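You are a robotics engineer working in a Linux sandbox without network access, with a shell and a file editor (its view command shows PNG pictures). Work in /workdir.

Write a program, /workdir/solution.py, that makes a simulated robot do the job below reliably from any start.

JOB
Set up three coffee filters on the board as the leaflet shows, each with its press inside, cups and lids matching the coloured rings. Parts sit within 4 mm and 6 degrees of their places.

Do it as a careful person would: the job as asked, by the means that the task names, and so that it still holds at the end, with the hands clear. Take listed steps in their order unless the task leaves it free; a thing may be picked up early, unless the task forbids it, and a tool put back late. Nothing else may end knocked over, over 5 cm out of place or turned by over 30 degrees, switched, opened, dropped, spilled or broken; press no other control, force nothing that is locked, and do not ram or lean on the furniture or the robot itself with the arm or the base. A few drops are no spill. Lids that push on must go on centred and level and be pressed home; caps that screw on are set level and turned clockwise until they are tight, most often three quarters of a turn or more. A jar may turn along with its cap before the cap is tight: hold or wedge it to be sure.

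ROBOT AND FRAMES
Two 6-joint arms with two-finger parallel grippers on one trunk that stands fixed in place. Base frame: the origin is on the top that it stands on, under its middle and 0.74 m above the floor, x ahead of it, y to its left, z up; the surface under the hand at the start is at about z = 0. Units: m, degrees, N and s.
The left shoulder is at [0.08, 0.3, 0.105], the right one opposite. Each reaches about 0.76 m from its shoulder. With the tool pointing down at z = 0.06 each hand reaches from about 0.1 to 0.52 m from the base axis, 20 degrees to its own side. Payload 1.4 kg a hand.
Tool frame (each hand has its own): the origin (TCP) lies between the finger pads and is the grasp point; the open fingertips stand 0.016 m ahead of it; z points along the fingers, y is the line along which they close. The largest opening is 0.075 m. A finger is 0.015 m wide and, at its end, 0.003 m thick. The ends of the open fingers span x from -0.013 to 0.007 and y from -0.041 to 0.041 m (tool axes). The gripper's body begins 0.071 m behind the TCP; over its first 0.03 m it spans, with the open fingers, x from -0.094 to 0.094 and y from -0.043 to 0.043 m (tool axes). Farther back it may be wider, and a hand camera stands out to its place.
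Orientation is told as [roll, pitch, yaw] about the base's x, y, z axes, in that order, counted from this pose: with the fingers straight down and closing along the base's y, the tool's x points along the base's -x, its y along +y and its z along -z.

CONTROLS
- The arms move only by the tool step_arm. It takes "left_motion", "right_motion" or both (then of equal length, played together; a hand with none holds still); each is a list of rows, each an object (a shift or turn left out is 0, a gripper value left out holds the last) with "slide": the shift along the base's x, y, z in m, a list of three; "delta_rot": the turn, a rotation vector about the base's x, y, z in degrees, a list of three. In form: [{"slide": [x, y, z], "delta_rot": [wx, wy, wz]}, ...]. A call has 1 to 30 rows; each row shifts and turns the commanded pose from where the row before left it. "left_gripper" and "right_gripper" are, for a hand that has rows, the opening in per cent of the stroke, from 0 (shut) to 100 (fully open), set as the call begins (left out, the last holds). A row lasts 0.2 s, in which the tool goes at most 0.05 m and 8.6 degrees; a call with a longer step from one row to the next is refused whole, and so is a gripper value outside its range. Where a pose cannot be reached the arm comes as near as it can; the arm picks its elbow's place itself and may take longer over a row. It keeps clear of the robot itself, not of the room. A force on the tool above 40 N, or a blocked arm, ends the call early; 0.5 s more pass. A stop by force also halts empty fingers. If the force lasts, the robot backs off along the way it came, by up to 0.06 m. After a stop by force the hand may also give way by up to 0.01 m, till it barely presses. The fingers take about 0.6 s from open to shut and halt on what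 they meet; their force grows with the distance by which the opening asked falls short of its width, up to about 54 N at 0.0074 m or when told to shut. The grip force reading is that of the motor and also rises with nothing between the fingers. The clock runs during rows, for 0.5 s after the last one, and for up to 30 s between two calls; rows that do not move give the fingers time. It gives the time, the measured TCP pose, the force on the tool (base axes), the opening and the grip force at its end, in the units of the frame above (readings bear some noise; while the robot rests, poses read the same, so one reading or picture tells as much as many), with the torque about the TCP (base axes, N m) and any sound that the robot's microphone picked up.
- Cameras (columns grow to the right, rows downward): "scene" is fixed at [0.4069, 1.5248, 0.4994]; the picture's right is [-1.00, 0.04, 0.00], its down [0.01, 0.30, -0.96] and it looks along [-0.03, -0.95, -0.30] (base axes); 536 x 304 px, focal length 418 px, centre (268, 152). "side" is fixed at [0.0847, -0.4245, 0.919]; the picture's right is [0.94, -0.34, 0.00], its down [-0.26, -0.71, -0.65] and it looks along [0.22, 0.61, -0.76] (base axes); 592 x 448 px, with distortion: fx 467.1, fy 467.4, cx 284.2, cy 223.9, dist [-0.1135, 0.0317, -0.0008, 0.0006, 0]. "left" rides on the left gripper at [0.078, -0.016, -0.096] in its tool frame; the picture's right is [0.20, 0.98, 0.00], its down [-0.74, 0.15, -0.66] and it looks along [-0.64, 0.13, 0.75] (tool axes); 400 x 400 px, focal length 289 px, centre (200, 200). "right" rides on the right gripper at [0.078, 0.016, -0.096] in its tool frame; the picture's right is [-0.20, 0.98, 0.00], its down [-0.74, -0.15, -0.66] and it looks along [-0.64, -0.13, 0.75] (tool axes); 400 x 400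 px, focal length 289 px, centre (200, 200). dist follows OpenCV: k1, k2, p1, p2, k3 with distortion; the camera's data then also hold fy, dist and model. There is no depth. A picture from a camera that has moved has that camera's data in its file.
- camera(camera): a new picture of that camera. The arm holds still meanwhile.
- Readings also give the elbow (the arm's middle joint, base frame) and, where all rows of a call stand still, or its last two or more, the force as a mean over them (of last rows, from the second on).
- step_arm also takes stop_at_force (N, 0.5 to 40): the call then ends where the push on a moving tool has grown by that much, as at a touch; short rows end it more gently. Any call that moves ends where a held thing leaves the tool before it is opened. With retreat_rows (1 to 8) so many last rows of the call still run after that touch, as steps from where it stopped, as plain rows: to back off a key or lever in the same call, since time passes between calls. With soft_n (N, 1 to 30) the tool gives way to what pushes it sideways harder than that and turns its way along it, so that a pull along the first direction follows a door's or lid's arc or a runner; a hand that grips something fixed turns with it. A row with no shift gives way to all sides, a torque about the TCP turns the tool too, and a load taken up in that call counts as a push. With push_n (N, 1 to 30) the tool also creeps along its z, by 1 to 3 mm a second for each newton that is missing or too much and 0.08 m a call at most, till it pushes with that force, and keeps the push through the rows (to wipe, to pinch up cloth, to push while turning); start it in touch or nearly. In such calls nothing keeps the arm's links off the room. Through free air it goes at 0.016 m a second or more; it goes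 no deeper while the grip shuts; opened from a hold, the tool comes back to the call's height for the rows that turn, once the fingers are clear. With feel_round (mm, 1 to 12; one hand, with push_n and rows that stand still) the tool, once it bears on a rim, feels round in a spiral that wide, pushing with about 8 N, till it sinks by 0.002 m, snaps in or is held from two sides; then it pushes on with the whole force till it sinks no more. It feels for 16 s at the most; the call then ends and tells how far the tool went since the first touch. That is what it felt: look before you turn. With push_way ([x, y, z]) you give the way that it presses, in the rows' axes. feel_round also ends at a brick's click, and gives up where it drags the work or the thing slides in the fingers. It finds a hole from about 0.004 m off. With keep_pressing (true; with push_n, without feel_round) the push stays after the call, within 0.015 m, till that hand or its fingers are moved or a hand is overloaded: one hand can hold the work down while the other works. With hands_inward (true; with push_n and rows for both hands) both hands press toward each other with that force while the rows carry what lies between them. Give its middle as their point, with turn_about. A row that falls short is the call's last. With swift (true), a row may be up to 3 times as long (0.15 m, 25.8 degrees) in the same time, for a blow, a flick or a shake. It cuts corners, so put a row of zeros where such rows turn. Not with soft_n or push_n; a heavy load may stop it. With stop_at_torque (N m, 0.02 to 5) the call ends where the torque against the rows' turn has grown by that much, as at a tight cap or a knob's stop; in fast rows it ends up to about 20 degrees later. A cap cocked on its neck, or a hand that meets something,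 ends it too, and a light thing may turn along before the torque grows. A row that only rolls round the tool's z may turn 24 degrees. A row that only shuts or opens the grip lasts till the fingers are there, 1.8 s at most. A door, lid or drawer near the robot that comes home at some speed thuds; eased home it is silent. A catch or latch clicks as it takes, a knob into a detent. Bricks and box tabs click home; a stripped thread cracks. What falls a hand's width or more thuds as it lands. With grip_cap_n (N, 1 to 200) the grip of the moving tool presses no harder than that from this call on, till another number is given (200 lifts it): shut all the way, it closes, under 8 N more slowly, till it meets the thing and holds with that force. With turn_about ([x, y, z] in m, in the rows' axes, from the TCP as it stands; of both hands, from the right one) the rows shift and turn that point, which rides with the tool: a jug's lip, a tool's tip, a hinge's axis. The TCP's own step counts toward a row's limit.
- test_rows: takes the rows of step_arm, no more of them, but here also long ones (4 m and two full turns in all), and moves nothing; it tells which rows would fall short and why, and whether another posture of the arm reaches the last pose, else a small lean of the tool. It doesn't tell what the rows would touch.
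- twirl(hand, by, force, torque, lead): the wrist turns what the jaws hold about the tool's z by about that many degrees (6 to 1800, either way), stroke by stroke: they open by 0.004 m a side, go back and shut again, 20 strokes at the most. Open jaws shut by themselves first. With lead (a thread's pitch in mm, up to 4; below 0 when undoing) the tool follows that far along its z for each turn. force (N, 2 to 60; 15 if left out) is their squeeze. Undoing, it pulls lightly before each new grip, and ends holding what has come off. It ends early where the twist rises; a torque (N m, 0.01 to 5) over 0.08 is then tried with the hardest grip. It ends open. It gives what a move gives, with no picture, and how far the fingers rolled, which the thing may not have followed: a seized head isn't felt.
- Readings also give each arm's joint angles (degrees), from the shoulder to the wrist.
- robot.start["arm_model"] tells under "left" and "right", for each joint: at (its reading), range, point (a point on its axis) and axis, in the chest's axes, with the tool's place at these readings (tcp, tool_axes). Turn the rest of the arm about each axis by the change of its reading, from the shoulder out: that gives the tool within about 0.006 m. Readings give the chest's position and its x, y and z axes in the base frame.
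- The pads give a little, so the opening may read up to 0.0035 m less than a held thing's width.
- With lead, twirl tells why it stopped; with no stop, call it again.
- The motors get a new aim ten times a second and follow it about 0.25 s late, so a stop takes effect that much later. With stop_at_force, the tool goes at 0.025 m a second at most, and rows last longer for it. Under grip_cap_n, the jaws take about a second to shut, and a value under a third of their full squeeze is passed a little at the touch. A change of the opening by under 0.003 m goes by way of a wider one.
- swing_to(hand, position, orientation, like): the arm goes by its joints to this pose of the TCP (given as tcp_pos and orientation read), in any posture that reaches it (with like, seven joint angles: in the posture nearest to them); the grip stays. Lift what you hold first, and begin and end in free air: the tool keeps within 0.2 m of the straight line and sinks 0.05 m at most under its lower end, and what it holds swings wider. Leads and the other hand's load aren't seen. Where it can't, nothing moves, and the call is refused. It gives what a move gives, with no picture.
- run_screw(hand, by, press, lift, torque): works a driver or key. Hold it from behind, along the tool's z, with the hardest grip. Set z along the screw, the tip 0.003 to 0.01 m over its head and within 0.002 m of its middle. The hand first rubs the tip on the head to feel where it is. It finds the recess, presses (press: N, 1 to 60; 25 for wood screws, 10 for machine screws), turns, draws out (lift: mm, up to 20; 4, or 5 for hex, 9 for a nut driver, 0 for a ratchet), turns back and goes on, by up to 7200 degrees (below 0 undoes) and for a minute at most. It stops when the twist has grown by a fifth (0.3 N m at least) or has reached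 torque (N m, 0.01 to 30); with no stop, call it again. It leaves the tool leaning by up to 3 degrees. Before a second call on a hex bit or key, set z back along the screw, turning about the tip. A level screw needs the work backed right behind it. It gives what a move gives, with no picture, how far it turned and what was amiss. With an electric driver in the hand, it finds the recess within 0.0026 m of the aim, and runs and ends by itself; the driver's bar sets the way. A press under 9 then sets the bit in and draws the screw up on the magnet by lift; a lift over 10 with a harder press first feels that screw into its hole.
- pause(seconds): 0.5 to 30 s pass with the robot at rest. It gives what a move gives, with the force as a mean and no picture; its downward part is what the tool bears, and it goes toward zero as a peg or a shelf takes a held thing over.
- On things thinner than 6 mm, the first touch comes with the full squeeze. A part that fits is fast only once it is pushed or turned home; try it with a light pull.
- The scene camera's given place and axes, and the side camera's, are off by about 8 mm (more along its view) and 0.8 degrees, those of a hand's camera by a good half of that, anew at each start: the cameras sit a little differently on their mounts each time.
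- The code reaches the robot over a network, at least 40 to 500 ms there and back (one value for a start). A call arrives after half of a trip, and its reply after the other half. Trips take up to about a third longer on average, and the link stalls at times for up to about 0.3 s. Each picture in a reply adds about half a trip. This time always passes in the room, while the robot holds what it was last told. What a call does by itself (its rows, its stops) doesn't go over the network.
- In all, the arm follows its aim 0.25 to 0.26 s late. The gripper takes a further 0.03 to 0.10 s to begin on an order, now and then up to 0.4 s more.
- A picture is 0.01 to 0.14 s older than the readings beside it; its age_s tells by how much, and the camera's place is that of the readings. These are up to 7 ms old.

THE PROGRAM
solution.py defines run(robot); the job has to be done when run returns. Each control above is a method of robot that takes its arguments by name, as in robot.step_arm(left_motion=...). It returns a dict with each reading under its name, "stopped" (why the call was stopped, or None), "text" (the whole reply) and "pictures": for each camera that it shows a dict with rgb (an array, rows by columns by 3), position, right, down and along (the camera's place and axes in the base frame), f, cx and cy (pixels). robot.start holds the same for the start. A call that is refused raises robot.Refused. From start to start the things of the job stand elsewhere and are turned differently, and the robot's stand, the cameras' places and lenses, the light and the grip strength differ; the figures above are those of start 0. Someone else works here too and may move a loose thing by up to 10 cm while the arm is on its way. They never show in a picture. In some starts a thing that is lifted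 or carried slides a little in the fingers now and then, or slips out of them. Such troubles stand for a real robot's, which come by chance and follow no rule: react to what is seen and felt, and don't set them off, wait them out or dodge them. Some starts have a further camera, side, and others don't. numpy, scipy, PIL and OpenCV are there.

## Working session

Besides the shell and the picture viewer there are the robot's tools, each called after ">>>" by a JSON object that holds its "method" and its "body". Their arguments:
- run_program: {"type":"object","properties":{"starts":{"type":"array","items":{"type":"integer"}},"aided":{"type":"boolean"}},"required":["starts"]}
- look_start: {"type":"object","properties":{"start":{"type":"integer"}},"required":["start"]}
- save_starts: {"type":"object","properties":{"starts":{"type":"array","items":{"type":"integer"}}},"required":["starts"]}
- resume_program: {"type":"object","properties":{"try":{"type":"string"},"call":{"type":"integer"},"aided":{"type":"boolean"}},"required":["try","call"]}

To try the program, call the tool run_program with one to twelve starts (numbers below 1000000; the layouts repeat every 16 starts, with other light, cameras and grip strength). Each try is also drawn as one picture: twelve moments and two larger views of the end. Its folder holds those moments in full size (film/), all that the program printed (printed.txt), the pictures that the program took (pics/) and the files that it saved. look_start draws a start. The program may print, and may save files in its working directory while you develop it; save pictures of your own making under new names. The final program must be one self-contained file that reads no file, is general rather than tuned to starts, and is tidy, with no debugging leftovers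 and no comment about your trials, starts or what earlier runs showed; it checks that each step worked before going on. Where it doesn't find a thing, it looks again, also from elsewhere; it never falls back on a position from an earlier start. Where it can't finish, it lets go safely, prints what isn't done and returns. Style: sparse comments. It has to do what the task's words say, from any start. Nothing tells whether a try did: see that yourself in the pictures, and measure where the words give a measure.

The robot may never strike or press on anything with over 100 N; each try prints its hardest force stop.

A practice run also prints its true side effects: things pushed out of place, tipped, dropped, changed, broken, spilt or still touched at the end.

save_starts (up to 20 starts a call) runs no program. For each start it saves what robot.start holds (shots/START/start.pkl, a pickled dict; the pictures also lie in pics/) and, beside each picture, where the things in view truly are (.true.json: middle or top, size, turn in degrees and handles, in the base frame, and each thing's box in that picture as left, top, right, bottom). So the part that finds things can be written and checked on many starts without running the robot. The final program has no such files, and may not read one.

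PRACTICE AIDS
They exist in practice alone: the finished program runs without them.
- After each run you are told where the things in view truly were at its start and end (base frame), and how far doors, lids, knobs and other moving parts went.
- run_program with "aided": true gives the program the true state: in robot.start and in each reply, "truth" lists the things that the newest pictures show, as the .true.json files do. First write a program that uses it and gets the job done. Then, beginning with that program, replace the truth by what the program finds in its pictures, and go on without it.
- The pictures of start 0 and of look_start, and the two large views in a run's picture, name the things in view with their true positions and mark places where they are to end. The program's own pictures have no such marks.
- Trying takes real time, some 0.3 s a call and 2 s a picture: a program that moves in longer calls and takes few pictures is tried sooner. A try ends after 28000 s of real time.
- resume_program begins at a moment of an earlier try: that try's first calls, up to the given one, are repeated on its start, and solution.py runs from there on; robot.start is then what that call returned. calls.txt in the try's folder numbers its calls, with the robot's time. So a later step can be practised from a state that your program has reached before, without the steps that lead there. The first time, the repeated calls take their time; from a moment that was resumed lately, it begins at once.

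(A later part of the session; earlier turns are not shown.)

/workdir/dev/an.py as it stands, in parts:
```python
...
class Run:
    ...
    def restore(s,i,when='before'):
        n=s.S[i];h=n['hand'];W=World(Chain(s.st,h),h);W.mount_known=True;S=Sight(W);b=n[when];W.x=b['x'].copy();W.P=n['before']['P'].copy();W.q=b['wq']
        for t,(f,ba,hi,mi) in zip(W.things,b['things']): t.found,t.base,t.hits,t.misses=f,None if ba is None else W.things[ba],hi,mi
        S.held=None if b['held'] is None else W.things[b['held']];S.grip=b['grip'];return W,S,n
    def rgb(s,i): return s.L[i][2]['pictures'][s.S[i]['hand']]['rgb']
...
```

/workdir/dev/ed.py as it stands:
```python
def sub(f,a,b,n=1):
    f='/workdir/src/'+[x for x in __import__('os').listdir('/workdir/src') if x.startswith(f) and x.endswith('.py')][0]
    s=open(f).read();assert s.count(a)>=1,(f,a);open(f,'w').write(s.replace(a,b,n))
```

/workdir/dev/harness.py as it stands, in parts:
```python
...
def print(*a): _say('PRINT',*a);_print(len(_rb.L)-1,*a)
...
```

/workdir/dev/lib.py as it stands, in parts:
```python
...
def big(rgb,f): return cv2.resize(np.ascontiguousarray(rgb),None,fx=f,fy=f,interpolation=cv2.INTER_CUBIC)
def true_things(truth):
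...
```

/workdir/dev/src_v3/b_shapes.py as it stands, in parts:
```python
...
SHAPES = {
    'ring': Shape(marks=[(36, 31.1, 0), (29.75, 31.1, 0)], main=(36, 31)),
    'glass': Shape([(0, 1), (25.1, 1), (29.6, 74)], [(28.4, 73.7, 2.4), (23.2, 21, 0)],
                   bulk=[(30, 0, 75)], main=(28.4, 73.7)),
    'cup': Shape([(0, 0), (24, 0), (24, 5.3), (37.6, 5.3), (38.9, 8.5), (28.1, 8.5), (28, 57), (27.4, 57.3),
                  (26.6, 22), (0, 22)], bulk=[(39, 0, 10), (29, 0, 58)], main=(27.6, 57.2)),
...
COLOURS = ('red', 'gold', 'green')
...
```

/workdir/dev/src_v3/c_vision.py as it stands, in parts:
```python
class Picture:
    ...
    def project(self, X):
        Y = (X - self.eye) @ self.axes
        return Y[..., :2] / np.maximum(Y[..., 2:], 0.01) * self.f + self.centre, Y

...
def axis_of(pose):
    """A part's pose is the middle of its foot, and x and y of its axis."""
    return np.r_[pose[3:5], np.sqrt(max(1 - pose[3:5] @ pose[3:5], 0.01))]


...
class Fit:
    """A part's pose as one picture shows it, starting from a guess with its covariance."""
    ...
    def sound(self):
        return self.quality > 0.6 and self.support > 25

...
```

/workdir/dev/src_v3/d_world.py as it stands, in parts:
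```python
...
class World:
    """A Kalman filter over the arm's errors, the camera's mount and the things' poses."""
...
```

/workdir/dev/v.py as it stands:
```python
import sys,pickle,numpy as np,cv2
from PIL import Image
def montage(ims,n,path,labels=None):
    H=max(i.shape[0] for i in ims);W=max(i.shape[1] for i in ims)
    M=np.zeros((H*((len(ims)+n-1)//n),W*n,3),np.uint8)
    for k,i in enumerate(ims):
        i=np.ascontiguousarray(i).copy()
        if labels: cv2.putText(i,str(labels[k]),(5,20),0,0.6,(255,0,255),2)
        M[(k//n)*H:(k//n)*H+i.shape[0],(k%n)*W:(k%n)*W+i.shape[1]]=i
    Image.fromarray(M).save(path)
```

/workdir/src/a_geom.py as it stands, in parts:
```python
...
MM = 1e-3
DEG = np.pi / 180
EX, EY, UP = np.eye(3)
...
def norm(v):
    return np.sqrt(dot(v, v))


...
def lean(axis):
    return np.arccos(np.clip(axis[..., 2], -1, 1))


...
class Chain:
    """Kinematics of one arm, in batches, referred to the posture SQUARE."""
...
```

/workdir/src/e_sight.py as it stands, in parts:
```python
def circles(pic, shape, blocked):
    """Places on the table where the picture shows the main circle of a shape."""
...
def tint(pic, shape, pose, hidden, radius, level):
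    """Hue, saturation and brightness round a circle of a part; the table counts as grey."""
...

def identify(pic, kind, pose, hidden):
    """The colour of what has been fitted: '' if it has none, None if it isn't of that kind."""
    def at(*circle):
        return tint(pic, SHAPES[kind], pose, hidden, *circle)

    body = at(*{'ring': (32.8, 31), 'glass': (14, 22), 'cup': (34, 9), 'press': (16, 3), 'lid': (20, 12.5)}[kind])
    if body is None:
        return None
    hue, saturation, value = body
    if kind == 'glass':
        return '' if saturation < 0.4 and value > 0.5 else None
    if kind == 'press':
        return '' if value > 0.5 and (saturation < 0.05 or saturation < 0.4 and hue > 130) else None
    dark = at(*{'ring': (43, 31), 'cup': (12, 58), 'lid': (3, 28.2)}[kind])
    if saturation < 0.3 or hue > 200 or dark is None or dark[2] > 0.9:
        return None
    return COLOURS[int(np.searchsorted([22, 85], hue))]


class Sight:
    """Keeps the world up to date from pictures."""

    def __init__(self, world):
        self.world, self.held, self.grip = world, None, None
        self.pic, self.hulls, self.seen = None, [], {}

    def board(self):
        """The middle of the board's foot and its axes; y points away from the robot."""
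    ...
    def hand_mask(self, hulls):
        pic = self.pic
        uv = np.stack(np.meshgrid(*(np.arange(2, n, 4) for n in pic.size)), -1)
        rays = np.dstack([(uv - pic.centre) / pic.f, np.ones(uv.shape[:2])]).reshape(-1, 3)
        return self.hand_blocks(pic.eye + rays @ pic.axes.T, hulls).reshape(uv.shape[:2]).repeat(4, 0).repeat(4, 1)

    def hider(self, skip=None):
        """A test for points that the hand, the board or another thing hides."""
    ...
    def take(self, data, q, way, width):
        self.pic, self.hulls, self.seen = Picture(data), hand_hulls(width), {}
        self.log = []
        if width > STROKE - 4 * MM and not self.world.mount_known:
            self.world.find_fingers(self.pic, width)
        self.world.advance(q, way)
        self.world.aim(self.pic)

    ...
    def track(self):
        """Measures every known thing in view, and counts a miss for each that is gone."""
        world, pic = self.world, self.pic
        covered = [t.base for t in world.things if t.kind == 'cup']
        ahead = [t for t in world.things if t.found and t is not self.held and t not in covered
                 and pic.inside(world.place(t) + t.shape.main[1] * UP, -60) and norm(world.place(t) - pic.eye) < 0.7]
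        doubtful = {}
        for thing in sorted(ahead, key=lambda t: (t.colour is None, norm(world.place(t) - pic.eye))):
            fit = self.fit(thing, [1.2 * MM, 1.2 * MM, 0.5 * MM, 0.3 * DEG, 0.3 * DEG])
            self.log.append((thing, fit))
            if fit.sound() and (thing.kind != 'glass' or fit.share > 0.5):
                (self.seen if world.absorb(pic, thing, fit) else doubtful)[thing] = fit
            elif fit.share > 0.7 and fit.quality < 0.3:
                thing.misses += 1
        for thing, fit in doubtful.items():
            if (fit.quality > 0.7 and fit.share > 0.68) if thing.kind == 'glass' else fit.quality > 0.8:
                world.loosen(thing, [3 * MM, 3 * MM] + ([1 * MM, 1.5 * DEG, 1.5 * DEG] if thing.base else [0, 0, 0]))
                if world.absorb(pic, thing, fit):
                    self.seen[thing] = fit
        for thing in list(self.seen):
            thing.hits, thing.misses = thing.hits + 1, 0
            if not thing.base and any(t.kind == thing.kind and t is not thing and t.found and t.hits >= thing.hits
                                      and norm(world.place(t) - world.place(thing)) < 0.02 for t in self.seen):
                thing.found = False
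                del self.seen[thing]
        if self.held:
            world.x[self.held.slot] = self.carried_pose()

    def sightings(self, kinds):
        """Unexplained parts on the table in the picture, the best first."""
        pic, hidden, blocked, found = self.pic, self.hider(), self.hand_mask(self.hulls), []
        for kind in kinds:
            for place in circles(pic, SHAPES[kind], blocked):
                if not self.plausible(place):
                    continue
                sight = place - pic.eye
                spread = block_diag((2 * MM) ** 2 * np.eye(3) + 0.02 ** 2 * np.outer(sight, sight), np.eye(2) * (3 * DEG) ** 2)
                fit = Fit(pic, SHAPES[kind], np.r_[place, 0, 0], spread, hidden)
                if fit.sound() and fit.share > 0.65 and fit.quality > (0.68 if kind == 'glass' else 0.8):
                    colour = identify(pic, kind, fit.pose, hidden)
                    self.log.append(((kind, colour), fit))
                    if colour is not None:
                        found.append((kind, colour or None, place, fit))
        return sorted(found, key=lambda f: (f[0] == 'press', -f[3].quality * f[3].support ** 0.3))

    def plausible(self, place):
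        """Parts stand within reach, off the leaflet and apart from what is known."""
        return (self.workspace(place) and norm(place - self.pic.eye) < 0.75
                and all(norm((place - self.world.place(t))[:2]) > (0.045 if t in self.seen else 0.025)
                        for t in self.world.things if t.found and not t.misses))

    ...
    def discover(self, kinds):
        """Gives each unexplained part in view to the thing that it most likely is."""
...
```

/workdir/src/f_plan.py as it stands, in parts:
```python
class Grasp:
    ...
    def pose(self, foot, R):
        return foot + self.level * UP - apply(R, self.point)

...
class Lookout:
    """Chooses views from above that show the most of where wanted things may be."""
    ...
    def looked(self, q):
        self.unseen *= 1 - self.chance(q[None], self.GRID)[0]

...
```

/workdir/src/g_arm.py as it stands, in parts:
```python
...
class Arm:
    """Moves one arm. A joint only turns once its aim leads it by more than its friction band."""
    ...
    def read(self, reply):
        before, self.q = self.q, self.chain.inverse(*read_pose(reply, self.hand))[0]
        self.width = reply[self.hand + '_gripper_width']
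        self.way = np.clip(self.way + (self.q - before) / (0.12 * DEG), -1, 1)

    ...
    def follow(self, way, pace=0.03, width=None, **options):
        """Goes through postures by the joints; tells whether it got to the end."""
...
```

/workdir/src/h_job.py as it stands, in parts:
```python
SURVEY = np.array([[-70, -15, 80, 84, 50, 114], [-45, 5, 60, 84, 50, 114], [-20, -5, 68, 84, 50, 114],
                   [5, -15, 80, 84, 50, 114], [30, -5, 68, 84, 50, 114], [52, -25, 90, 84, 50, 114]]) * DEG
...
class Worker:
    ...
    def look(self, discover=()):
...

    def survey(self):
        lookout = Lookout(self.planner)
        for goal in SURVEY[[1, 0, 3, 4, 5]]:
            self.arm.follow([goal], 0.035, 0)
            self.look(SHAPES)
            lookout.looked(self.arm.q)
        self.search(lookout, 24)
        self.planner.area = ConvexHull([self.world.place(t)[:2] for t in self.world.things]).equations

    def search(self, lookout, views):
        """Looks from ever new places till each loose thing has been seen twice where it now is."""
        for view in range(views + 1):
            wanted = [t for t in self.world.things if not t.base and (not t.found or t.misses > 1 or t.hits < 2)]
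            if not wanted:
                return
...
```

View /workdir/view/a.png

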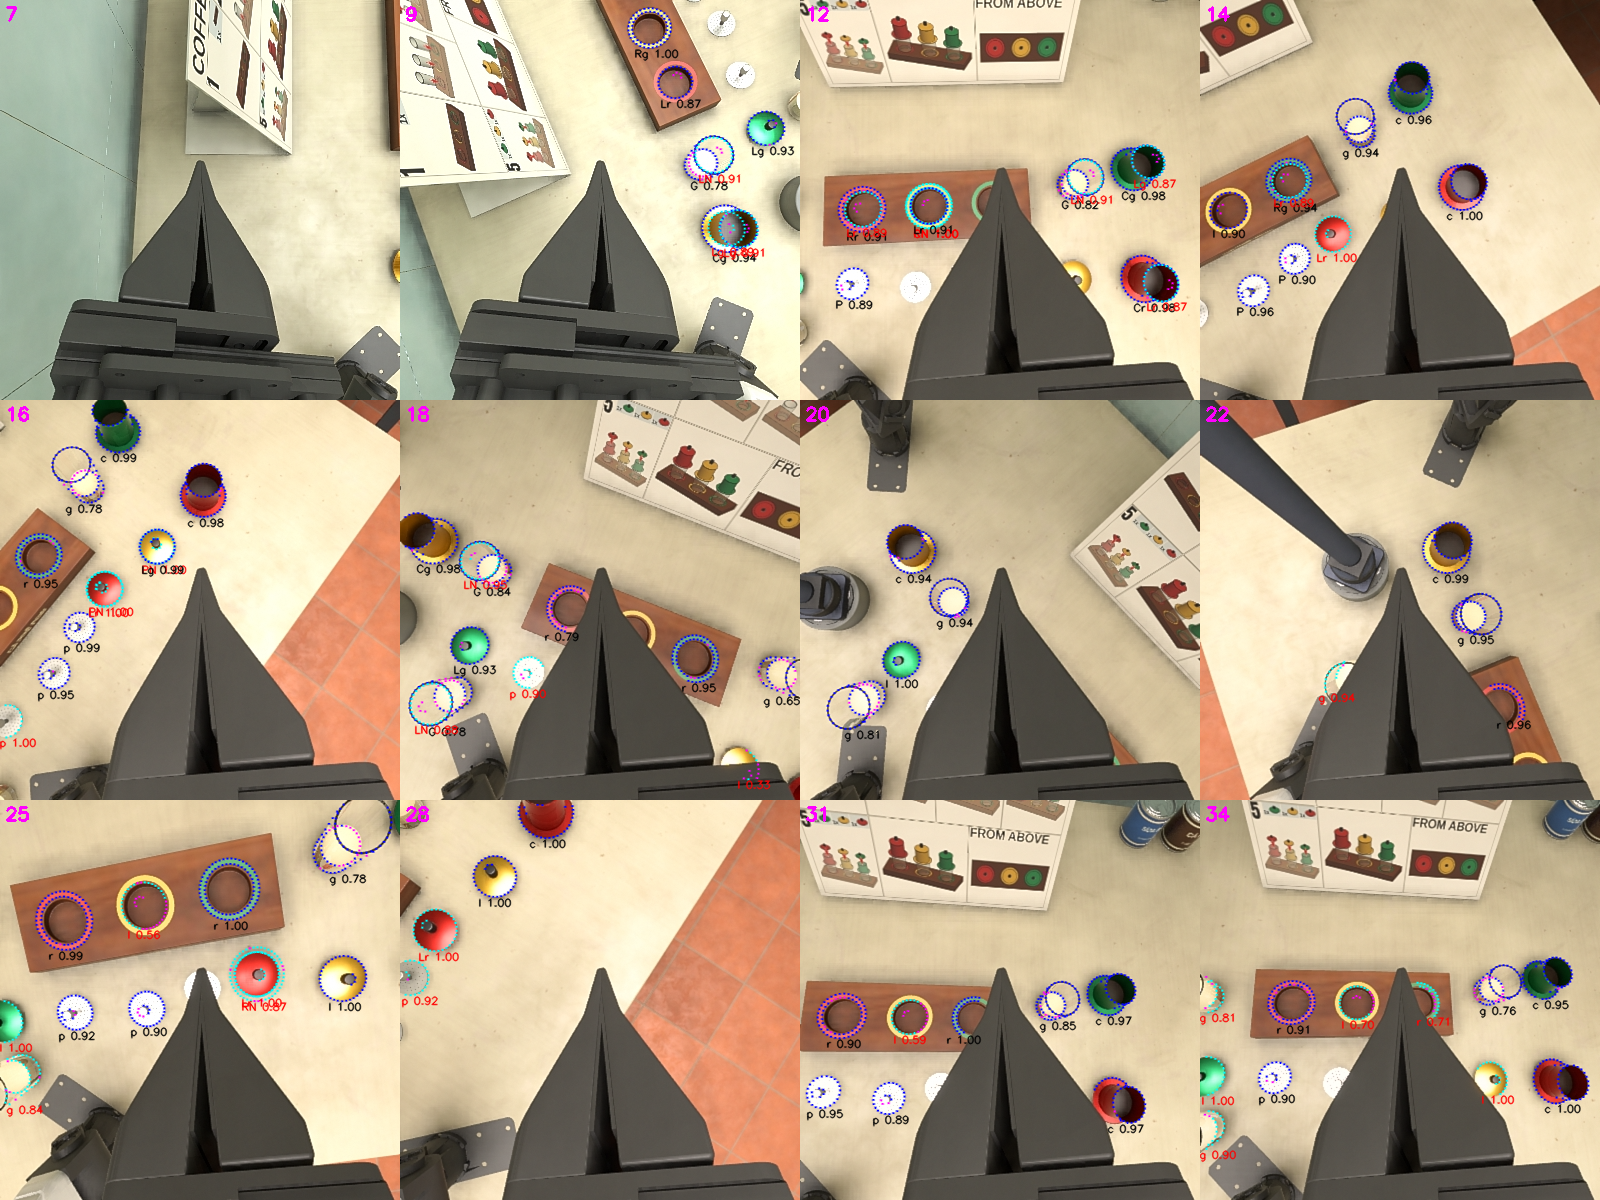

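```bash
cd /workdir && cat dev/lib.py | head -60; cat dev/t13.py | head -30; cat dev/t14.py | head -30; ls runs | tail -60 | tr '\n' ' '; ls runs/017_start45; du -sh runs; df -h /workdir | tail -1
```

```text
import sys,glob,pickle,time
sys.path.insert(0,'/workdir/dev')
from v import montage
for _f in sorted(glob.glob('/workdir/src/*.py')): exec(compile(open(_f).read(),_f,'exec'))
np.set_printoptions(precision=1,suppress=True,linewidth=200)
def dots(im,uv,col,f):
    for u in uv: cv2.circle(im,tuple((((u+0.5)*f-0.5)*16).round().astype(int).tolist()),int(16*(0.5 if f<2 else 1)),col,-1,cv2.LINE_AA,4)
def big(rgb,f): return cv2.resize(np.ascontiguousarray(rgb),None,fx=f,fy=f,interpolation=cv2.INTER_CUBIC)
def true_things(truth):
    out=[]
    for t in truth:
        n=t['name'].split();c=np.array(t['centre']);k=n[-1]
        if k in SHAPES: out.append((k,n[0] if n[0] in COLOURS else None,np.array([c[0],c[1],t['foot_top_z'][0]])))
        if k=='board':
            u=np.array([np.cos(np.radians(t['yaw'])),np.sin(np.radians(t['yaw'])),0])
            out+=[('ring',None,np.r_[c[:2],0]+u*0.105*i) for i in(-1,0,1)]
    return out
def overlay(rgb,log,seen,f=1):
    im=big(rgb,f)
    for t,fit in log:
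        if not hasattr(fit,'dbg'): continue
        line,o,w,g=fit.dbg;used=any(fit is x for x in seen.values())
        dots(im,line.uv[g>0.3],(0,0,255) if used else (0,255,255),f);dots(im,line.uv[g<=0.3],(255,0,255),f)
        u=(line.uv.mean(0)*f).astype(int);cv2.putText(im,'%s %.2f'%((t.kind[0] if isinstance(t,Thing) else t[0][0].upper()+str(t[1])[:1]),fit.quality),(int(u[0])-15,int(line.uv[:,1].max()*f)+10),0,0.35*f**.5,(0,0,0) if used else (255,0,0),1,cv2.LINE_AA)
    return im
exec(open('/workdir/dev/mock.py').read().split("if __name__")[0])
def setup(n):
    M=Mock(n);h='left' if M.things[-1][2][1]>0 else 'right';W=World(M.ch[h],h);S=Sight(W);P=Planner(W,S)
    for t in M.things: th=[x for x in W.of_kind(t[0]) if x.colour==t[1] and not x.found][0];W.put(th,np.r_[t[2],0,0],W.STANDING)
    P.area=ConvexHull([W.place(t)[:2] for t in W.things]).equations
    return W,P
if __name__=='__main__':
    W,P=setup(int(sys.argv[1]));part=[t for t in W.things if str(t)==sys.argv[2]][0]
    c=P.pick_costs(part,W.place(part));print('    ',''.join('%4d'%round(t/DEG) for t in TURNS))
    for t,row in zip(TILTS,c):
        if np.isfinite(row).any(): print('%4d'%round(t/DEG),''.join('%4.0f'%x if np.isfinite(x) else '   .' for x in row))
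    g=GRASPS[part.kind];R=tool_axes(P.headings(W.place(part)),TILTS[[2,6,10],None]);q=W.joints(g.pose(W.place(part),R),R)[0]
    for k in range(3): print((P.leeway(q[k],g.opening)*1000).round().astype(int))
exec(open('/workdir/dev/mock.py').read().split("if __name__")[0])
M=Mock(int(sys.argv[1]));patch(M)
_t=Worker.travel;n=0
def tr(s,goal,*a,**k):
    global n
    c=M.calls;t0=time.time();r=_t(s,goal,*a,**k)
    if not r:
        print(c,M.calls,'fail',s.arm.q/DEG,goal/DEG,len(s.planner.barred),'%.1f'%(time.time()-t0),s.sight.held,flush=True);n+=1
        if n>5: raise SystemExit
    return r
Worker.travel=tr;run(M)
007_start0 007_start1 008_start2 008_start3 008_start4 008_start5 008_start6 008_start7 009_start4 009_start6 011_start4 012_start0 013_start0 014_start18 014_start20 014_start22 014_start24 014_start25 014_start26 014_start28 014_start31 015_start18 015_start20 015_start22 015_start26 015_start28 015_start31 016_start31 017_start32 017_start33 017_start35 017_start36 017_start37 017_start38 017_start39 017_start42 017_start43 017_start44 017_start45 017_start46 calls.txt
film
film.png
log.0
notes.txt
pics
printed.txt
solution.py
2.1G	runs
/dev/vda        252G  3.6G   78G   5% /
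```

```bash
cd /workdir && cat > /tmp/x.py <<'E'
exec(open('/workdir/dev/an.py').read())
r=Run('017_start45')
for t in r.st['truth'] if isinstance(r.st['truth'],list) else [r.st['truth']]: print(str(t)[:300])
print(type(r.L[12][2]['truth']), str(r.L[12][2]['truth'])[:1500])
E
python /tmp/x.py | cut -c1-1500 | head -40; cat dev/a13.py; cat dev/a15.py
```

```text
{'name': 'milk glass', 'centre': [0.063, -0.155, 0.038], 'size': [0.059, 0.059, 0.075], 'yaw': -31.0, 'tilt': 0, 'foot_top_z': [0.0, 0.075]}
{'name': 'red filter cup', 'centre': [0.509, -0.531, 0.029], 'size': [0.078, 0.078, 0.058], 'yaw': -47.0, 'tilt': 0, 'foot_top_z': [0.0, 0.058]}
{'name': 'filter press', 'centre': [0.244, -0.251, 0.014], 'size': [0.049, 0.049, 0.028], 'yaw': -53.0, 'tilt': 0, 'foot_top_z': [0.0, 0.028]}
{'name': 'red filter lid', 'centre': [0.369, -0.346, 0.014], 'size': [0.06, 0.06, 0.028], 'yaw': -45.0, 'tilt': 0, 'foot_top_z': [0.0, 0.028]}
{'name': 'milk glass', 'centre': [0.551, -0.334, 0.038], 'size': [0.059, 0.059, 0.075], 'yaw': -45.0, 'tilt': 0, 'foot_top_z': [0.0, 0.075]}
{'name': 'gold filter cup', 'centre': [0.117, 0.091, 0.029], 'size': [0.078, 0.078, 0.058], 'yaw': -23.0, 'tilt': 0, 'foot_top_z': [0.0, 0.058]}
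{'name': 'filter press', 'centre': [0.312, -0.298, 0.014], 'size': [0.049, 0.049, 0.028], 'yaw': -50.0, 'tilt': 0, 'foot_top_z': [0.0, 0.028]}
{'name': 'gold filter lid', 'centre': [0.43, -0.441, 0.014], 'size': [0.06, 0.06, 0.028], 'yaw': -40.0, 'tilt': 0, 'foot_top_z': [0.0, 0.028]}
{'name': 'milk glass', 'centre': [0.192, 0.004, 0.038], 'size': [0.059, 0.059, 0.075], 'yaw': -46.0, 'tilt': 0, 'foot_top_z': [0.0, 0.075]}
{'name': 'green filter cup', 'centre': [0.648, -0.397, 0.029], 'size': [0.078, 0.078, 0.058], 'yaw': -56.0, 'tilt': 0, 'foot_top_z': [0.0, 0.058]}
{'name': 'filter press', 'centre': [0.181, -0.172, 0.014], 'size': [0.049, 0.049, 0.028], 'yaw': -43.0, 'tilt': 0, 'foot_top_z': [0.0, 0.028]}
{'name': 'green filter lid', 'centre': [0.111, -0.094, 0.014], 'size': [0.06, 0.06, 0.028], 'yaw': -43.0, 'tilt': 0, 'foot_top_z': [0.0, 0.028]}
{'name': 'coffee board', 'centre': [0.357, -0.18, 0.016], 'size': [0.33, 0.112, 0.031], 'yaw': -45.0, 'tilt': 0, 'foot_top_z': [0.0, 0.031]}
{'name': 'leaflet', 'centre': [0.608, 0.019, 0.133], 'size': [0.42, 0.193, 0.265], 'yaw': -45.0, 'tilt': 0, 'foot_top_z': [0.0, 0.265]}
<class 'list'> [{'name': 'milk glass', 'centre': [0.063, -0.155, 0.038], 'size': [0.059, 0.059, 0.075], 'yaw': -31.0, 'tilt': 0, 'foot_top_z': [0.0, 0.075]}, {'name': 'red filter cup', 'centre': [0.509, -0.531, 0.029], 'size': [0.078, 0.078, 0.058], 'yaw': -47.0, 'tilt': 0, 'foot_top_z': [0.0, 0.058]}, {'name': 'filter press', 'centre': [0.244, -0.251, 0.014], 'size': [0.049, 0.049, 0.028], 'yaw': -53.0, 'tilt': 0, 'foot_top_z': [0.0, 0.028]}, {'name': 'red filter lid', 'centre': [0.369, -0.346, 0.014], 'size': [0.06, 0.06, 0.028], 'yaw': -45.0, 'tilt': 0, 'foot_top_z': [0.0, 0.028]}, {'name': 'milk glass', 'centre': [0.551, -0.334, 0.038], 'size': [0.059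, 0.059, 0.075], 'yaw': -45.0, 'tilt': 0, 'foot_top_z': [0.0, 0.075]}, {'name': 'gold filter cup', 'centre': [0.117, 0.091, 0.029], 'size': [0.078, 0.078, 0.058], 'yaw': -23.0, 'tilt': 0, 'foot_top_z': [0.0, 0.058]}, {'name': 'filter press', 'centre': [0.312, -0.298, 0.014], 'size': [0.049, 0.049, 0.028], 'yaw': -50.0, 'tilt': 0, 'foot_top_z': [0.0, 0.028]}, {'name': 'gold filter lid', 'centre': [0.43, -0.441, 0.014], 'size': [0.06, 0.06, 0.028], 'yaw': -40.0, 'tilt': 0, 'foot_top_z': [0.0, 0.028]}, {'name': 'milk glass', 'centre': [0.192, 0.004, 0.038], 'size': [0.059, 0.059, 0.075], 'yaw': -46.0, 'tilt': 0, 'foot_top_z': [0.0, 0.075]}, {'name': 'green filter cup', 'centre': [0.648, -0.397, 0.029], 'size': [0.078, 0.078, 0.058], 'yaw': -56.0, 'tilt': 0, 'foot_top_z': [0.0, 0.058]}, {'name': 'filter press', 'centre': [0.181, 
exec(open('/workdir/dev/an.py').read())
r=Run(sys.argv[1]);h=r.S[max(r.S)]['hand'];M={m[0]:m for m in moves(r,h)};who=sys.argv[4]
for i in range(int(sys.argv[2]),int(sys.argv[3])):
    n,k,rep=r.L[i]
    tr=[x for x in rep.get('truth',[]) if x['name'].replace('filter ','').replace('milk ','')==who]
    if n=='test_rows': continue
    p=np.array(rep.get(h+'_tcp_pos',[0,0,0]));tr=min(tr,key=lambda x:norm(np.array(x['centre'])-p)) if tr else None
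    if n=='camera': print(i,'   look',r.S[i]['caller'][1],np.array(tr['centre'])*1000 if tr else '',tr['tilt'] if tr else '',[(f[0],round(float(f[1]),2)) for f in r.S[i]['fits'] if f[0]==who][:1],(r.restore(i,'after')[1].in_tool()[0]*1000) if r.S[i]['after']['held'] is not None else '')
    else: print(i,n[:4],len(k.get(h+'_motion',[])),'t%.1f'%rep['time_s'],'p',(p*1000).round(),'w%.1f'%(rep[h+'_gripper_width']*1000),'g',rep[h+'_grasp_force'],'F',np.array(rep[h+'_wrist_force']),(rep['stopped'] or '')[:150],[l for l in rep['text'].split('\n') if 'sound' in l or 'thud' in l])
exec(open('/workdir/dev/an.py').read())
for name in sys.argv[1:]:
    r=Run(name);W,S,n=r.restore(max(r.S),'after');print(name)
    for ring in W.of_kind('ring'):
        o=[]
        for k in GRASPS:
            t=W.stacked(ring,k)
            if t: o.append('%s %s l%.1f m%d'%(k,((W.place(t)-W.place(t.base)-GRASPS[k].seat*UP)*1000),lean(axis_of(W.pose(t)))/DEG,t.misses))
        print('  ',' | '.join(o))
```

```bash
cd /workdir && cat > dev/i1.py <<'E'
exec(open('/workdir/dev/an.py').read())
import os
out=[]
names=[n for n in sorted(os.listdir('runs')) if glob.glob(f'runs/{n}/log.*')][int(sys.argv[1])::2]
for name in names:
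    try: r=Run(name)
    except Exception as e: print(name,'x');continue
    last=max(r.S);h=r.S[last]['hand']
    I=[i for i in sorted(r.S) if r.S[i]['discover'] and r.S[i]['hand']==h][:10]
    if not I or 'truth' not in r.st: continue
    Wf,Sf,_=r.restore(last,'after')
    for i in I:
        W,S,n=r.restore(i)
        T=true_things(r.L[i][2].get('truth',[]))
        W.x[:30]=Wf.x[:30];W.x[30:36]=0
        for t in W.things: t.found=False
        S.held=None
        S.take(r.L[i][2]['pictures'][h],n['q'],n['way'],n['width']);pic=S.pic
        hidden,blocked=S.hider(),S.hand_mask(S.hulls)
        for kind in SHAPES:
            for place in circles(pic,SHAPES[kind],blocked):
                if not S.plausible(place): continue
                sight=place-pic.eye
                spread=block_diag((2*MM)**2*np.eye(3)+0.02**2*np.outer(sight,sight),np.eye(2)*(3*DEG)**2)
                fit=Fit(pic,SHAPES[kind],np.r_[place,0,0],spread,hidden)
                if fit.sound() and fit.share>0.65 and fit.quality>(0.68 if kind=='glass' else 0.8):
                    d=min([(norm((place-t[2])[:2]),t[1]) for t in T if t[0]==kind] or [(1,None)],key=lambda x:x[0])
                    nn=min([(norm((place-t[2])[:2]),t[0],t[1]) for t in T],key=lambda x:x[0])
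                    line,o,w,g=fit.dbg
                    per={int(c):(float(g[line.circle==c].mean()),int((line.circle==c).sum())) for c in np.unique(line.circle)}
                    out.append(dict(run=name,i=i,kind=kind,d=d[0],col=d[1],near=nn,q=fit.quality,share=fit.share,sup=fit.support,per=per,pose=fit.pose,place=place,eye=pic.eye,axes=pic.axes,id=identify(pic,kind,fit.pose,hidden),
                      body=tint(pic,SHAPES[kind],fit.pose,hidden,*{'ring': (32.8, 31), 'glass': (14, 22), 'cup': (34, 9), 'press': (16, 3), 'lid': (20, 12.5)}[kind]),
                      dark=tint(pic,SHAPES[kind],fit.pose,hidden,*{'ring': (43, 31), 'cup': (12, 58), 'lid': (3, 28.2),'press':(3,28),'glass':(26,50)}[kind]),table=pic.table,uv=pic.project(fit.pose[:3]+SHAPES[kind].main[1]*UP)[0],rgb=None))
                    u,v=out[-1]['uv'].round().astype(int);im=np.pad(r.rgb(i),((50,50),(50,50),(0,0)));out[-1]['rgb']=im[np.clip(v,0,400):np.clip(v,0,400)+100,np.clip(u,0,400):np.clip(u,0,400)+100].copy()
    print(name,len(out),flush=True)
pickle.dump(out,open(f'/tmp/id{sys.argv[1]}.pkl','wb'))
E
(timeout 550 python dev/i1.py 0 > /tmp/i0.txt 2>&1 &) ; timeout 550 python dev/i1.py 1 > /tmp/i1.txt 2>&1; sleep 20; tail -n 20 /tmp/i0.txt /tmp/i1.txt | tr '\n' ' '
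```

```text
==> /tmp/i0.txt <== 008_start2 106 008_start6 198 015_start20 286 015_start26 392 015_start31 476 017_start33 596 017_start36 703 017_start38 793 017_start42 896  ==> /tmp/i1.txt <== 008_start4 58 015_start18 148 015_start22 227 015_start28 312 017_start32 394 017_start35 482 017_start37 558 017_start39 676 017_start43 755 017_start45 860 
```

```bash
cd /workdir && sleep 15; ls /tmp/id*.pkl; cat > dev/i2.py <<'E'
exec(open('/workdir/dev/an.py').read())
np.set_printoptions(precision=2)
D=pickle.load(open('/tmp/id0.pkl','rb'))+pickle.load(open('/tmp/id1.pkl','rb'))
for kind in SHAPES:
    A=[d for d in D if d['kind']==kind];T=[d for d in A if d['d']<0.014];F=[d for d in A if d['d']>=0.014]
    print(kind,'true',len(T),'rejected',sum(d['id'] is None for d in T),'wrongcol',sum(bool(d['id']) and d['col'] is not None and d['id']!=d['col'] for d in T),'| false',len(F),'accepted',sum(d['id'] is not None for d in F))
    for nm,G in(('T',T),('F',F),('Facc',[d for d in F if d['id'] is not None])):
        G=[d for d in G if d['body'] is not None and d['dark'] is not None]
        if not G: continue
        M=np.array([[d['q'],*d['body'],*d['dark'],lean(axis_of(d['pose']))/DEG] for d in G])
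        print('  ',nm,len(G))
        for p in (0,3,50,97,100): print('     ',p,np.percentile(M,p,axis=0))
    bad=[d for d in F if d['id'] is not None][:24]+[d for d in T if d['id'] is None][:12]
    if bad: montage([big(d['rgb'],1.5) for d in bad],12,f'view/i_{kind}.png',['%s %.2f'%(str(d['id'])[:2],d['q']) for d in bad])
E
python dev/i2.py
```

```text
/tmp/id0.pkl
/tmp/id1.pkl
ring true 161 rejected 1 wrongcol 0 | false 117 accepted 53
   T 161
      0 [ 0.8  -7.07  0.28  0.81 12.32  0.38  0.64  0.02]
      3 [ 0.83 -5.78  0.31  0.85 13.09  0.4   0.66  0.06]
      50 [ 1.   47.5   0.48  1.07 16.29  0.46  0.69  0.32]
      97 [  1.   157.3    0.62   1.28  19.1    0.53   0.72   1.58]
      100 [  1.   158.89   0.65   1.32  19.75   0.53   0.73   2.74]
   F 117
      0 [  0.8  -31.58   0.02   0.55  11.73   0.01   0.63   0.04]
      3 [  0.8  -23.41   0.03   0.67  13.78   0.01   0.64   0.14]
      50 [ 0.9  48.54  0.11  0.88 41.35  0.03  0.93  1.52]
      97 [  1.   161.25   0.61   1.24 247.12   0.53   1.06   3.9 ]
      100 [  1.   260.08   0.63   1.29 253.79   0.53   1.17   5.65]
   Facc 53
      0 [ 0.82 -6.74  0.33  0.78 11.73  0.38  0.63  0.04]
      3 [ 0.83 -6.    0.38  0.79 13.36  0.41  0.63  0.12]
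      50 [ 0.95 49.45  0.5   1.05 17.4   0.48  0.68  0.48]
      97 [  1.   157.43   0.62   1.26  19.52   0.53   0.72   1.81]
      100 [  1.   158.32   0.63   1.29  20.27   0.53   0.75   2.03]
glass true 192 rejected 0 wrongcol 0 | false 113 accepted 74
   T 192
      0 [ 0.68 40.15  0.01  1.05 10.3   0.02  0.79  0.03]
      3 [ 0.7  47.4   0.02  1.08 28.86  0.02  0.89  0.1 ]
      50 [  0.81 172.86   0.06   1.19  49.04   0.06   0.97   0.59]
      97 [  0.95 238.76   0.16   1.33 227.55   0.15   1.11   3.37]
      100 [  0.98 245.06   0.21   1.38 237.93   0.21   1.15   9.93]
   F 113
      0 [ 0.68 -1.63  0.02  0.28  0.4   0.02  0.16  0.03]
      3 [0.68 1.5  0.03 0.34 1.11 0.03 0.31 0.26]
      50 [ 0.73 36.71  0.34  0.57 34.77  0.57  0.73  3.22]
      97 [  0.9  235.54   0.82   1.57 234.57   0.97   1.37   9.8 ]
      100 [  1.   241.85   0.98   1.97 238.31   0.97   1.62  12.07]
   Facc 74
      0 [0.68 1.23 0.02 0.5  1.22 0.02 0.29 0.03]
      3 [0.69 6.27 0.03 0.51 2.71 0.02 0.32 0.23]
      50 [ 0.76 27.68  0.31  0.57 29.97  0.48  0.79  4.45]
      97 [  0.92 236.21   0.39   1.59 235.62   0.95   1.42  10.38]
      100 [  1.   241.85   0.4    1.97 238.31   0.96   1.62  12.07]
cup true 178 rejected 0 wrongcol 0 | false 90 accepted 73
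   T 178
      0 [ 0.88 -2.17  0.63  0.43 -0.69  0.06  0.12  0.02]
      3 [ 0.9  -1.75  0.65  0.48  0.11  0.09  0.13  0.14]
      50 [ 0.97 42.42  0.74  0.88 36.23  0.88  0.25  0.7 ]
      97 [  1.   154.95   0.8    1.34 246.81   0.98   0.47   1.75]
      100 [  1.   159.34   0.84   1.5  265.29   0.98   0.56   3.15]
   F 90
      0 [ 0.8  -6.51  0.02  0.41 -5.85  0.02  0.12  0.11]
      3 [ 0.81 -4.6   0.03  0.58 -0.3   0.02  0.16  0.36]
      50 [ 0.97 47.26  0.42  1.04 11.1   0.37  0.55  7.12]
      97 [  1.   156.91   0.78   1.27 229.98   0.97   1.2   15.27]
      100 [  1.   243.82   0.79   1.28 265.36   0.98   1.24  17.28]
   Facc 73
      0 [ 0.8  -6.51  0.3   0.41 -5.85  0.06  0.12  0.11]
      3 [ 0.82 -4.69  0.31  0.56 -1.63  0.11  0.15  0.34]
      50 [ 0.97 46.45  0.46  1.06 10.62  0.38  0.54  7.81]
      97 [  1.   156.3    0.78   1.27 184.37   0.97   0.59  15.31]
      100 [  1.   157.29   0.79   1.28 265.36   0.98   0.6   17.28]
press true 167 rejected 0 wrongcol 0 | false 109 accepted 41
   T 167
      0 [  0.81 220.97   0.11   0.98 219.41   0.1    0.87   0.01]
      3 [  0.87 221.83   0.13   1.1  221.74   0.13   1.04   0.17]
      50 [  0.94 231.52   0.18   1.36 231.85   0.18   1.36   0.82]
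      97 [  1.   239.29   0.26   1.78 239.18   0.25   1.8    2.45]
      100 [  1.   239.8    0.26   2.08 239.73   0.26   2.11   5.03]
   F 109
      0 [  0.8   -2.33   0.02   0.23 -48.23   0.     0.34   0.3 ]
      3 [  0.81  -0.19   0.02   0.51 -36.63   0.01   0.37   0.82]
      50 [  0.9  147.31   0.7    1.01 205.33   0.15   0.6    4.4 ]
      97 [  1.   236.31   0.8    1.5  265.05   0.72   1.47  10.64]
      100 [  1.   238.21   0.96   1.73 278.98   0.97   1.79  11.76]
   Facc 41
      0 [ 0.81 37.94  0.02  0.89  4.36  0.    0.86  0.3 ]
      3 [ 0.81 48.25  0.02  0.92 24.7   0.    0.9   0.81]
      50 [  0.86 223.89   0.12   1.03 221.88   0.04   1.02   2.62]
      97 [  0.98 236.5    0.2    1.65 238.07   0.2    1.66   5.21]
      100 [  1.   238.21   0.23   1.73 238.6    0.23   1.79   6.72]
lid true 153 rejected 1 wrongcol 0 | false 654 accepted 407
   T 153
      0 [ 0.93 -2.04  0.49  0.52 -0.2   0.07  0.27  0.03]
      3 [  0.95  -0.21   0.54   0.6  187.34   0.09   0.34   0.13]
      50 [  1.    45.57   0.75   1.03 233.8    0.15   0.58   0.58]
      97 [  1.   154.33   0.81   1.31 270.36   0.2    0.78   1.54]
      100 [  1.   155.5    0.84   1.64 282.33   0.22   0.91   2.39]
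   F 654
      0 [  0.8   -2.46   0.01   0.14 -42.36   0.     0.09   0.01]
      3 [ 0.82  1.37  0.02  0.18 -3.9   0.01  0.14  0.12]
      50 [ 0.89 36.52  0.37  0.52 37.03  0.19  0.58  1.29]
      97 [  1.   236.38   0.97   1.43 256.18   0.98   1.43   7.64]
      100 [  1.   249.13   0.98   2.03 292.55   0.99   2.11  14.95]
   Facc 407
      0 [  0.8   -0.34   0.31   0.14 -42.36   0.04   0.09   0.02]
      3 [ 0.82  1.    0.32  0.17 -4.2   0.08  0.13  0.17]
      50 [ 0.89 14.59  0.51  0.48 14.4   0.38  0.52  1.49]
      97 [  1.   139.68   0.97   0.96 260.05   0.98   0.69   5.13]
      100 [  1.   153.97   0.98   1.37 292.55   0.99   0.87   8.16]
```

```bash
cd /workdir && cat dev/ed.py; cat > /tmp/e.py <<'E'
exec(open('/workdir/dev/ed.py').read())
s=open('/workdir/src/e_sight.py').read()
a=s.index('def identify');b=s.index('class Sight')
new='''# Two circles (radius, height) on each kind, and the saturation and brightness that it has there.
SKINS = {
    'ring': (((32.8, 31), 0.2, 1, 0.65, 9), ((43, 31), 0.25, 0.7, 0, 0.9)),
    'glass': (((14, 22), 0, 0.3, 0.85, 9), ((26, 40), 0, 0.5, 0.5, 9)),
    'cup': (((34, 9), 0.5, 1, 0.3, 9), ((12, 58), 0, 1, 0, 0.75)),
    'press': (((16, 3), 0, 0.36, 0.8, 9), ((3, 28.2), 0, 0.36, 0.7, 9)),
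    'lid': (((20, 12.5), 0.4, 1, 0.38, 9), ((3, 28.2), 0, 0.33, 0, 1.1)),
}


def identify(pic, kind, pose, hidden):
    """The colour of what has been fitted: '' if it has none, None if it isn't of that kind."""
    for circle, dull, vivid, dark, bright in SKINS[kind][::-1]:
        skin = tint(pic, SHAPES[kind], pose, hidden, *circle)
        if skin is None or not (dull <= skin[1] <= vivid and dark <= skin[2] <= bright):
            return None
    hue, saturation, _ = skin
    if kind in ('glass', 'press'):
        return '' if kind == 'glass' or saturation < 0.05 or hue > 180 else None
    return COLOURS[int(np.searchsorted([22, 85], hue))] if hue < 200 else None


'''
open('/workdir/src/e_sight.py','w').write(s[:a]+new+s[b:])
E
python /tmp/e.py; cat > dev/i3.py <<'E'
exec(open('/workdir/dev/an.py').read())
np.set_printoptions(precision=2)
D=pickle.load(open('/tmp/id0.pkl','rb'))+pickle.load(open('/tmp/id1.pkl','rb'))
def ok(d):
    for sk,(c,a,b,e,f) in zip((d['body'],d['dark']),SKINS[d['kind']]):
        if sk is None or not(a<=sk[1]<=b and e<=sk[2]<=f): return False
    h,s,v=d['body']
    if d['kind']=='press' and not(s<0.05 or h>180): return False
    return d['kind'] in('glass','press') or h<200
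ims=[];lab=[]
for kind in SHAPES:
    A=[d for d in D if d['kind']==kind];T=[d for d in A if d['d']<0.014];F=[d for d in A if d['d']>=0.014]
    bad=[d for d in F if ok(d) and d['d']>0.04]
    print(kind,'true',len(T),'rejected',sum(not ok(d) for d in T),'| false',len(F),'accepted',sum(ok(d) for d in F),len(bad))
    for d in bad[::max(1,len(bad)//11)][:12]: ims.append(big(d['rgb'],1.3));lab.append('%s %.2f %.0f'%(kind[0],d['q'],lean(axis_of(d['pose']))/DEG))
montage(ims,12,'view/a.png',lab)
E
python dev/i3.py
```

```text
def sub(f,a,b,n=1):
    f='/workdir/src/'+[x for x in __import__('os').listdir('/workdir/src') if x.startswith(f) and x.endswith('.py')][0]
    s=open(f).read();assert s.count(a)>=1,(f,a);open(f,'w').write(s.replace(a,b,n))
ring true 161 rejected 0 | false 117 accepted 53 29
glass true 192 rejected 0 | false 113 accepted 29 8
cup true 178 rejected 0 | false 90 accepted 32 7
press true 167 rejected 0 | false 109 accepted 41 22
lid true 153 rejected 0 | false 654 accepted 49 28
```

View /workdir/view/a.png

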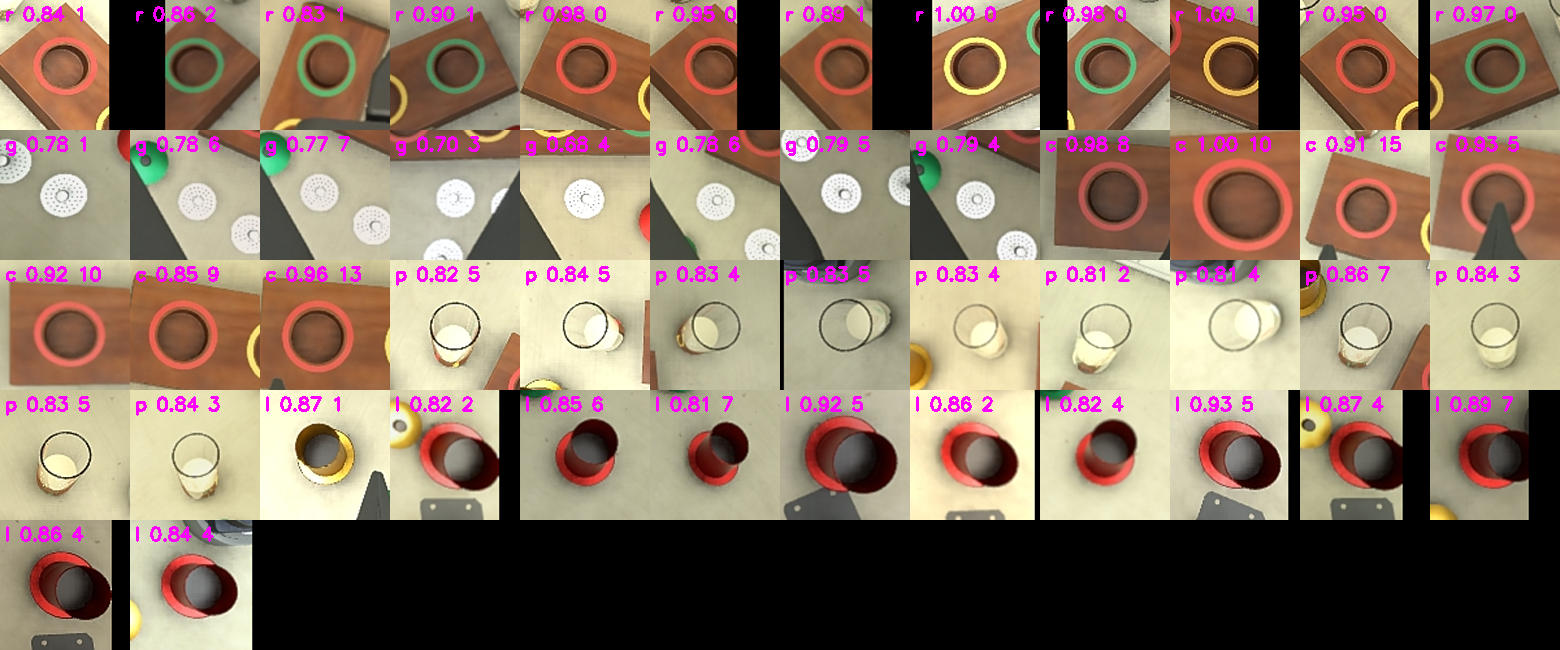

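```bash
cd /workdir && cat > /tmp/e.py <<'E'
exec(open('/workdir/dev/ed.py').read())
sub('e',"fit.quality > (0.68 if kind == 'glass' else 0.8):","fit.quality > {'glass': 0.68, 'ring': 0.8, 'lid': 0.9}.get(kind, 0.85):")
sub('e',"""            elif fit.share > 0.7 and fit.quality < 0.3:
""","""            elif fit.share > 0.7 and fit.quality < (0.6 if thing.hits < 4 else 0.3):
""")
sub('h',"""    def survey(self):
        lookout = Lookout(self.planner)
        for goal in SURVEY[[1, 0, 3, 4, 5]]:
            self.arm.follow([goal], 0.035, 0)
            self.look(SHAPES)
            lookout.looked(self.arm.q)
        self.search(lookout, 24)
        self.planner.area = ConvexHull([self.world.place(t)[:2] for t in self.world.things]).equations
""","""    def survey(self):
        \"\"\"Finds all the things; if some stay missing, others may have been mistaken, so it begins anew.\"\"\"
        for attempt in range(3):
            lookout = Lookout(self.planner)
            for thing in self.world.things if attempt else ():
                thing.found = False
            for goal in SURVEY if attempt else SURVEY[[1, 0, 3, 4, 5]]:
                self.arm.follow([goal], 0.035, 0)
                self.look(SHAPES)
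                lookout.looked(self.arm.q)
            if not self.search(lookout, 16):
                break
        self.planner.area = ConvexHull([self.world.place(t)[:2] for t in self.world.things if t.found]).equations
""")
E
python /tmp/e.py; cat > dev/i4.py <<'E'
exec(open('/workdir/dev/an.py').read())
import os
names=[n for n in sorted(os.listdir('runs')) if glob.glob(f'runs/{n}/log.*')][int(sys.argv[1])::2]
for name in names:
    r=Run(name);h=r.S[max(r.S)]['hand']
    if 'truth' not in r.st: continue
    I=[]
    for i in sorted(r.S):
        if r.S[i]['hand']!=h: continue
        if not r.S[i]['discover']: break
        I.append(i)
    W=World(Chain(r.st,h),h);S=Sight(W);a=Arm(type('R',(),{'start':r.st})(),h);S.take(r.st['pictures'][h],a.q,a.way,a.width)
    T=true_things(r.st['truth']);wrong=[];done=None
    for k,i in enumerate(I[:14]):
        n=r.S[i];S.take(r.L[i][2]['pictures'][h],n['q'],n['way'],n['width']);S.track();S.discover(SHAPES)
        for t in W.things:
            if t.found and min([norm((W.place(t)-x[2])[:2]) for x in T if x[0]==t.kind and x[1] in(None,t.colour)] or [0])>0.05: wrong.append((i,str(t)))
        if done is None and all(t.found and t.hits>1 for t in W.things): done=k+1
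    print(name,len(I),'done',done,'missing',[str(t) for t in W.things if not t.found],'once',[str(t) for t in W.things if t.found and t.hits<2],'wrong',wrong[:4],flush=True)
E
(timeout 550 python dev/i4.py 0 > /tmp/i0.txt 2>&1 &) ; timeout 550 python dev/i4.py 1 > /tmp/i1.txt 2>&1; sleep 25; cat /tmp/i0.txt /tmp/i1.txt
```

```text
008_start2 54 done None missing ['glass'] once [] wrong []
008_start6 54 done None missing ['gold lid'] once [] wrong []
015_start20 8 done 8 missing [] once [] wrong []
015_start26 9 done 9 missing [] once [] wrong []
015_start31 9 done 9 missing [] once [] wrong []
017_start33 8 done 8 missing [] once [] wrong []
017_start36 10 done 10 missing [] once [] wrong []
017_start38 8 done 8 missing [] once [] wrong []
008_start4 6 done None missing [] once ['green ring', 'press', 'red lid', 'green lid'] wrong []
015_start18 8 done 8 missing [] once [] wrong []
015_start22 7 done 7 missing [] once [] wrong []
015_start28 7 done 7 missing [] once [] wrong []
017_start32 8 done 8 missing [] once [] wrong []
017_start35 9 done 9 missing [] once [] wrong []
017_start37 8 done 8 missing [] once [] wrong []
017_start39 8 done 8 missing [] once [] wrong []
017_start43 7 done 7 missing [] once [] wrong []
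017_start45 30 done 7 missing [] once [] wrong []
```

```bash
cd /workdir && grep -n "" runs/017_start46/notes.txt | sed -n 14,34p | cut -c1-120; timeout 100 python dev/a13.py 017_start46 100 128 'red cup' | cut -c1-170
```

```text
14:66 t129 deep glass [0.6, 0.0, 3.0]
15:69 t132 down glass [0.3, 0.1, -0.3] True 0.6
16:72 t137 left glass [1.1, -0.2, -0.5] True 0.2
17:77 t147 grasp glass [-0.3, 0.9, -0.7]
18:90 t170 hover glass [0.5, 0.4, 0.4] True
19:91 t170 hover glass [-0.0, -0.5, 0.3] True
20:92 t173 sunk glass [-1.0, 0.9, 5.0]
21:93 t175 deep glass [-0.2, -1.0, 2.3]
22:96 t178 down glass [0.5, -0.7, 0.3] True 0.6
23:99 t183 left glass [0.7, -1.1, -0.6] True 0.2
24:107 t203 grasp red cup [0.0, -0.3, -0.0]
25:114 t218 PRINT no posture to set the red cup down
26:114 t218 PRINT no posture to set the red cup down
27:114 t218 PRINT no posture to set the red cup down
28:114 t218 PRINT no posture to set the red cup down
29:121 t233 hover red cup [-0.0, -0.2, 0.5] True
30:122 t233 hover red cup [-0.1, -0.3, 0.5] True
31:123 t236 sunk red cup [-0.6, -0.1, 0.4]
32:124 t236 down red cup [-0.6, -0.1, 0.4] True 0.9
33:127 t241 left red cup [-1.1, 0.0, -0.0] True 0.0
34:133 t252 grasp red cup [-0.9, -0.4, -0.3]
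101 step 27 t190.0 p [303. 202. 290.] w0.0 g 39.5 F [ 0.3 -0.8 -1. ]  []
102    look inspect [ 84. 150.  29.] 0 [('red cup', 0.91)] 
104 step 29 t199.4 p [ 71. 164.  94.] w74.9 g 0.1 F [-0.1 -0.3  1.1]  []
105    look approach [ 84. 150.  29.] 0 [('red cup', 0.97)] 
106 step 11 t203.1 p [ 79. 154.  46.] w74.9 g 0.1 F [-1.7  0.   0.5]  []
107    look pick [ 84. 150.  29.] 0 [('red cup', 0.97)] 
108 step 6 t206.6 p [ 79. 154.  44.] w55.1 g 23.6 F [-0.2 -1.   1.1]  []
109    look pick [ 84. 150.  29.] 0 [('red cup', 0.97)] [ 8.9  0.  41.1]
110 step 8 t209.7 p [ 74. 161.  71.] w55.1 g 23.1 F [ 1.7 -0.1 -3.4]  []
111    look pick [ 78. 157.  55.] 0 [('red cup', 0.98)] [ 8.7 -0.  41.2]
113 step 29 t218.0 p [459. 216. 158.] w55.0 g 22.1 F [-0.4  0.4  1.6]  []
114    look place [463. 216. 144.] 17 [('red cup', 0.97)] [-1.3 -0.  43.4]
116 step 30 t227.4 p [423. 478.  67.] w55.0 g 22.4 F [ 0.7 -0.5  0.5]  []
117    look place [422. 477.  50.] 1 [('red cup', 0.96)] [-1.3 -0.  43.4]
118 step 7 t230.2 p [423. 477.  47.] w55.0 g 22.3 F [ 2.1  1.5 -0.5]  []
119    look line_up [421. 476.  30.] 1 [('red cup', 0.99)] [-2.3  0.1 43.8]
120 step 2 t231.9 p [423. 476.  48.] w55.0 g 22.4 F [2.5 1.3 0.8]  []
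121 step 2 t233.1 p [424. 476.  50.] w55.0 g 22.4 F [ 2.4  0.4 -0.8]  []
122    look line_up [422. 477.  33.] 1 [('red cup', 0.99)] [-2.3  0.1 43.8]
123 step 7 t235.7 p [422. 475.  46.] w55.0 g 22.6 F [-3.8 -1.5  0. ]  []
124    look lower [420. 476.  29.] 1 [('red cup', 0.99)] [-2.3  0.1 43.9]
125 step 4 t238.0 p [422. 475.  46.] w71.9 g 0.0 F [-3.2 -0.6 -1.2]  []
126 step 10 t240.8 p [421. 476.  92.] w71.9 g 0.1 F [-2.6 -1.1 -0.9]  []
127    look leave [421. 476.  29.] 0 [('red cup', 0.97)] 
```

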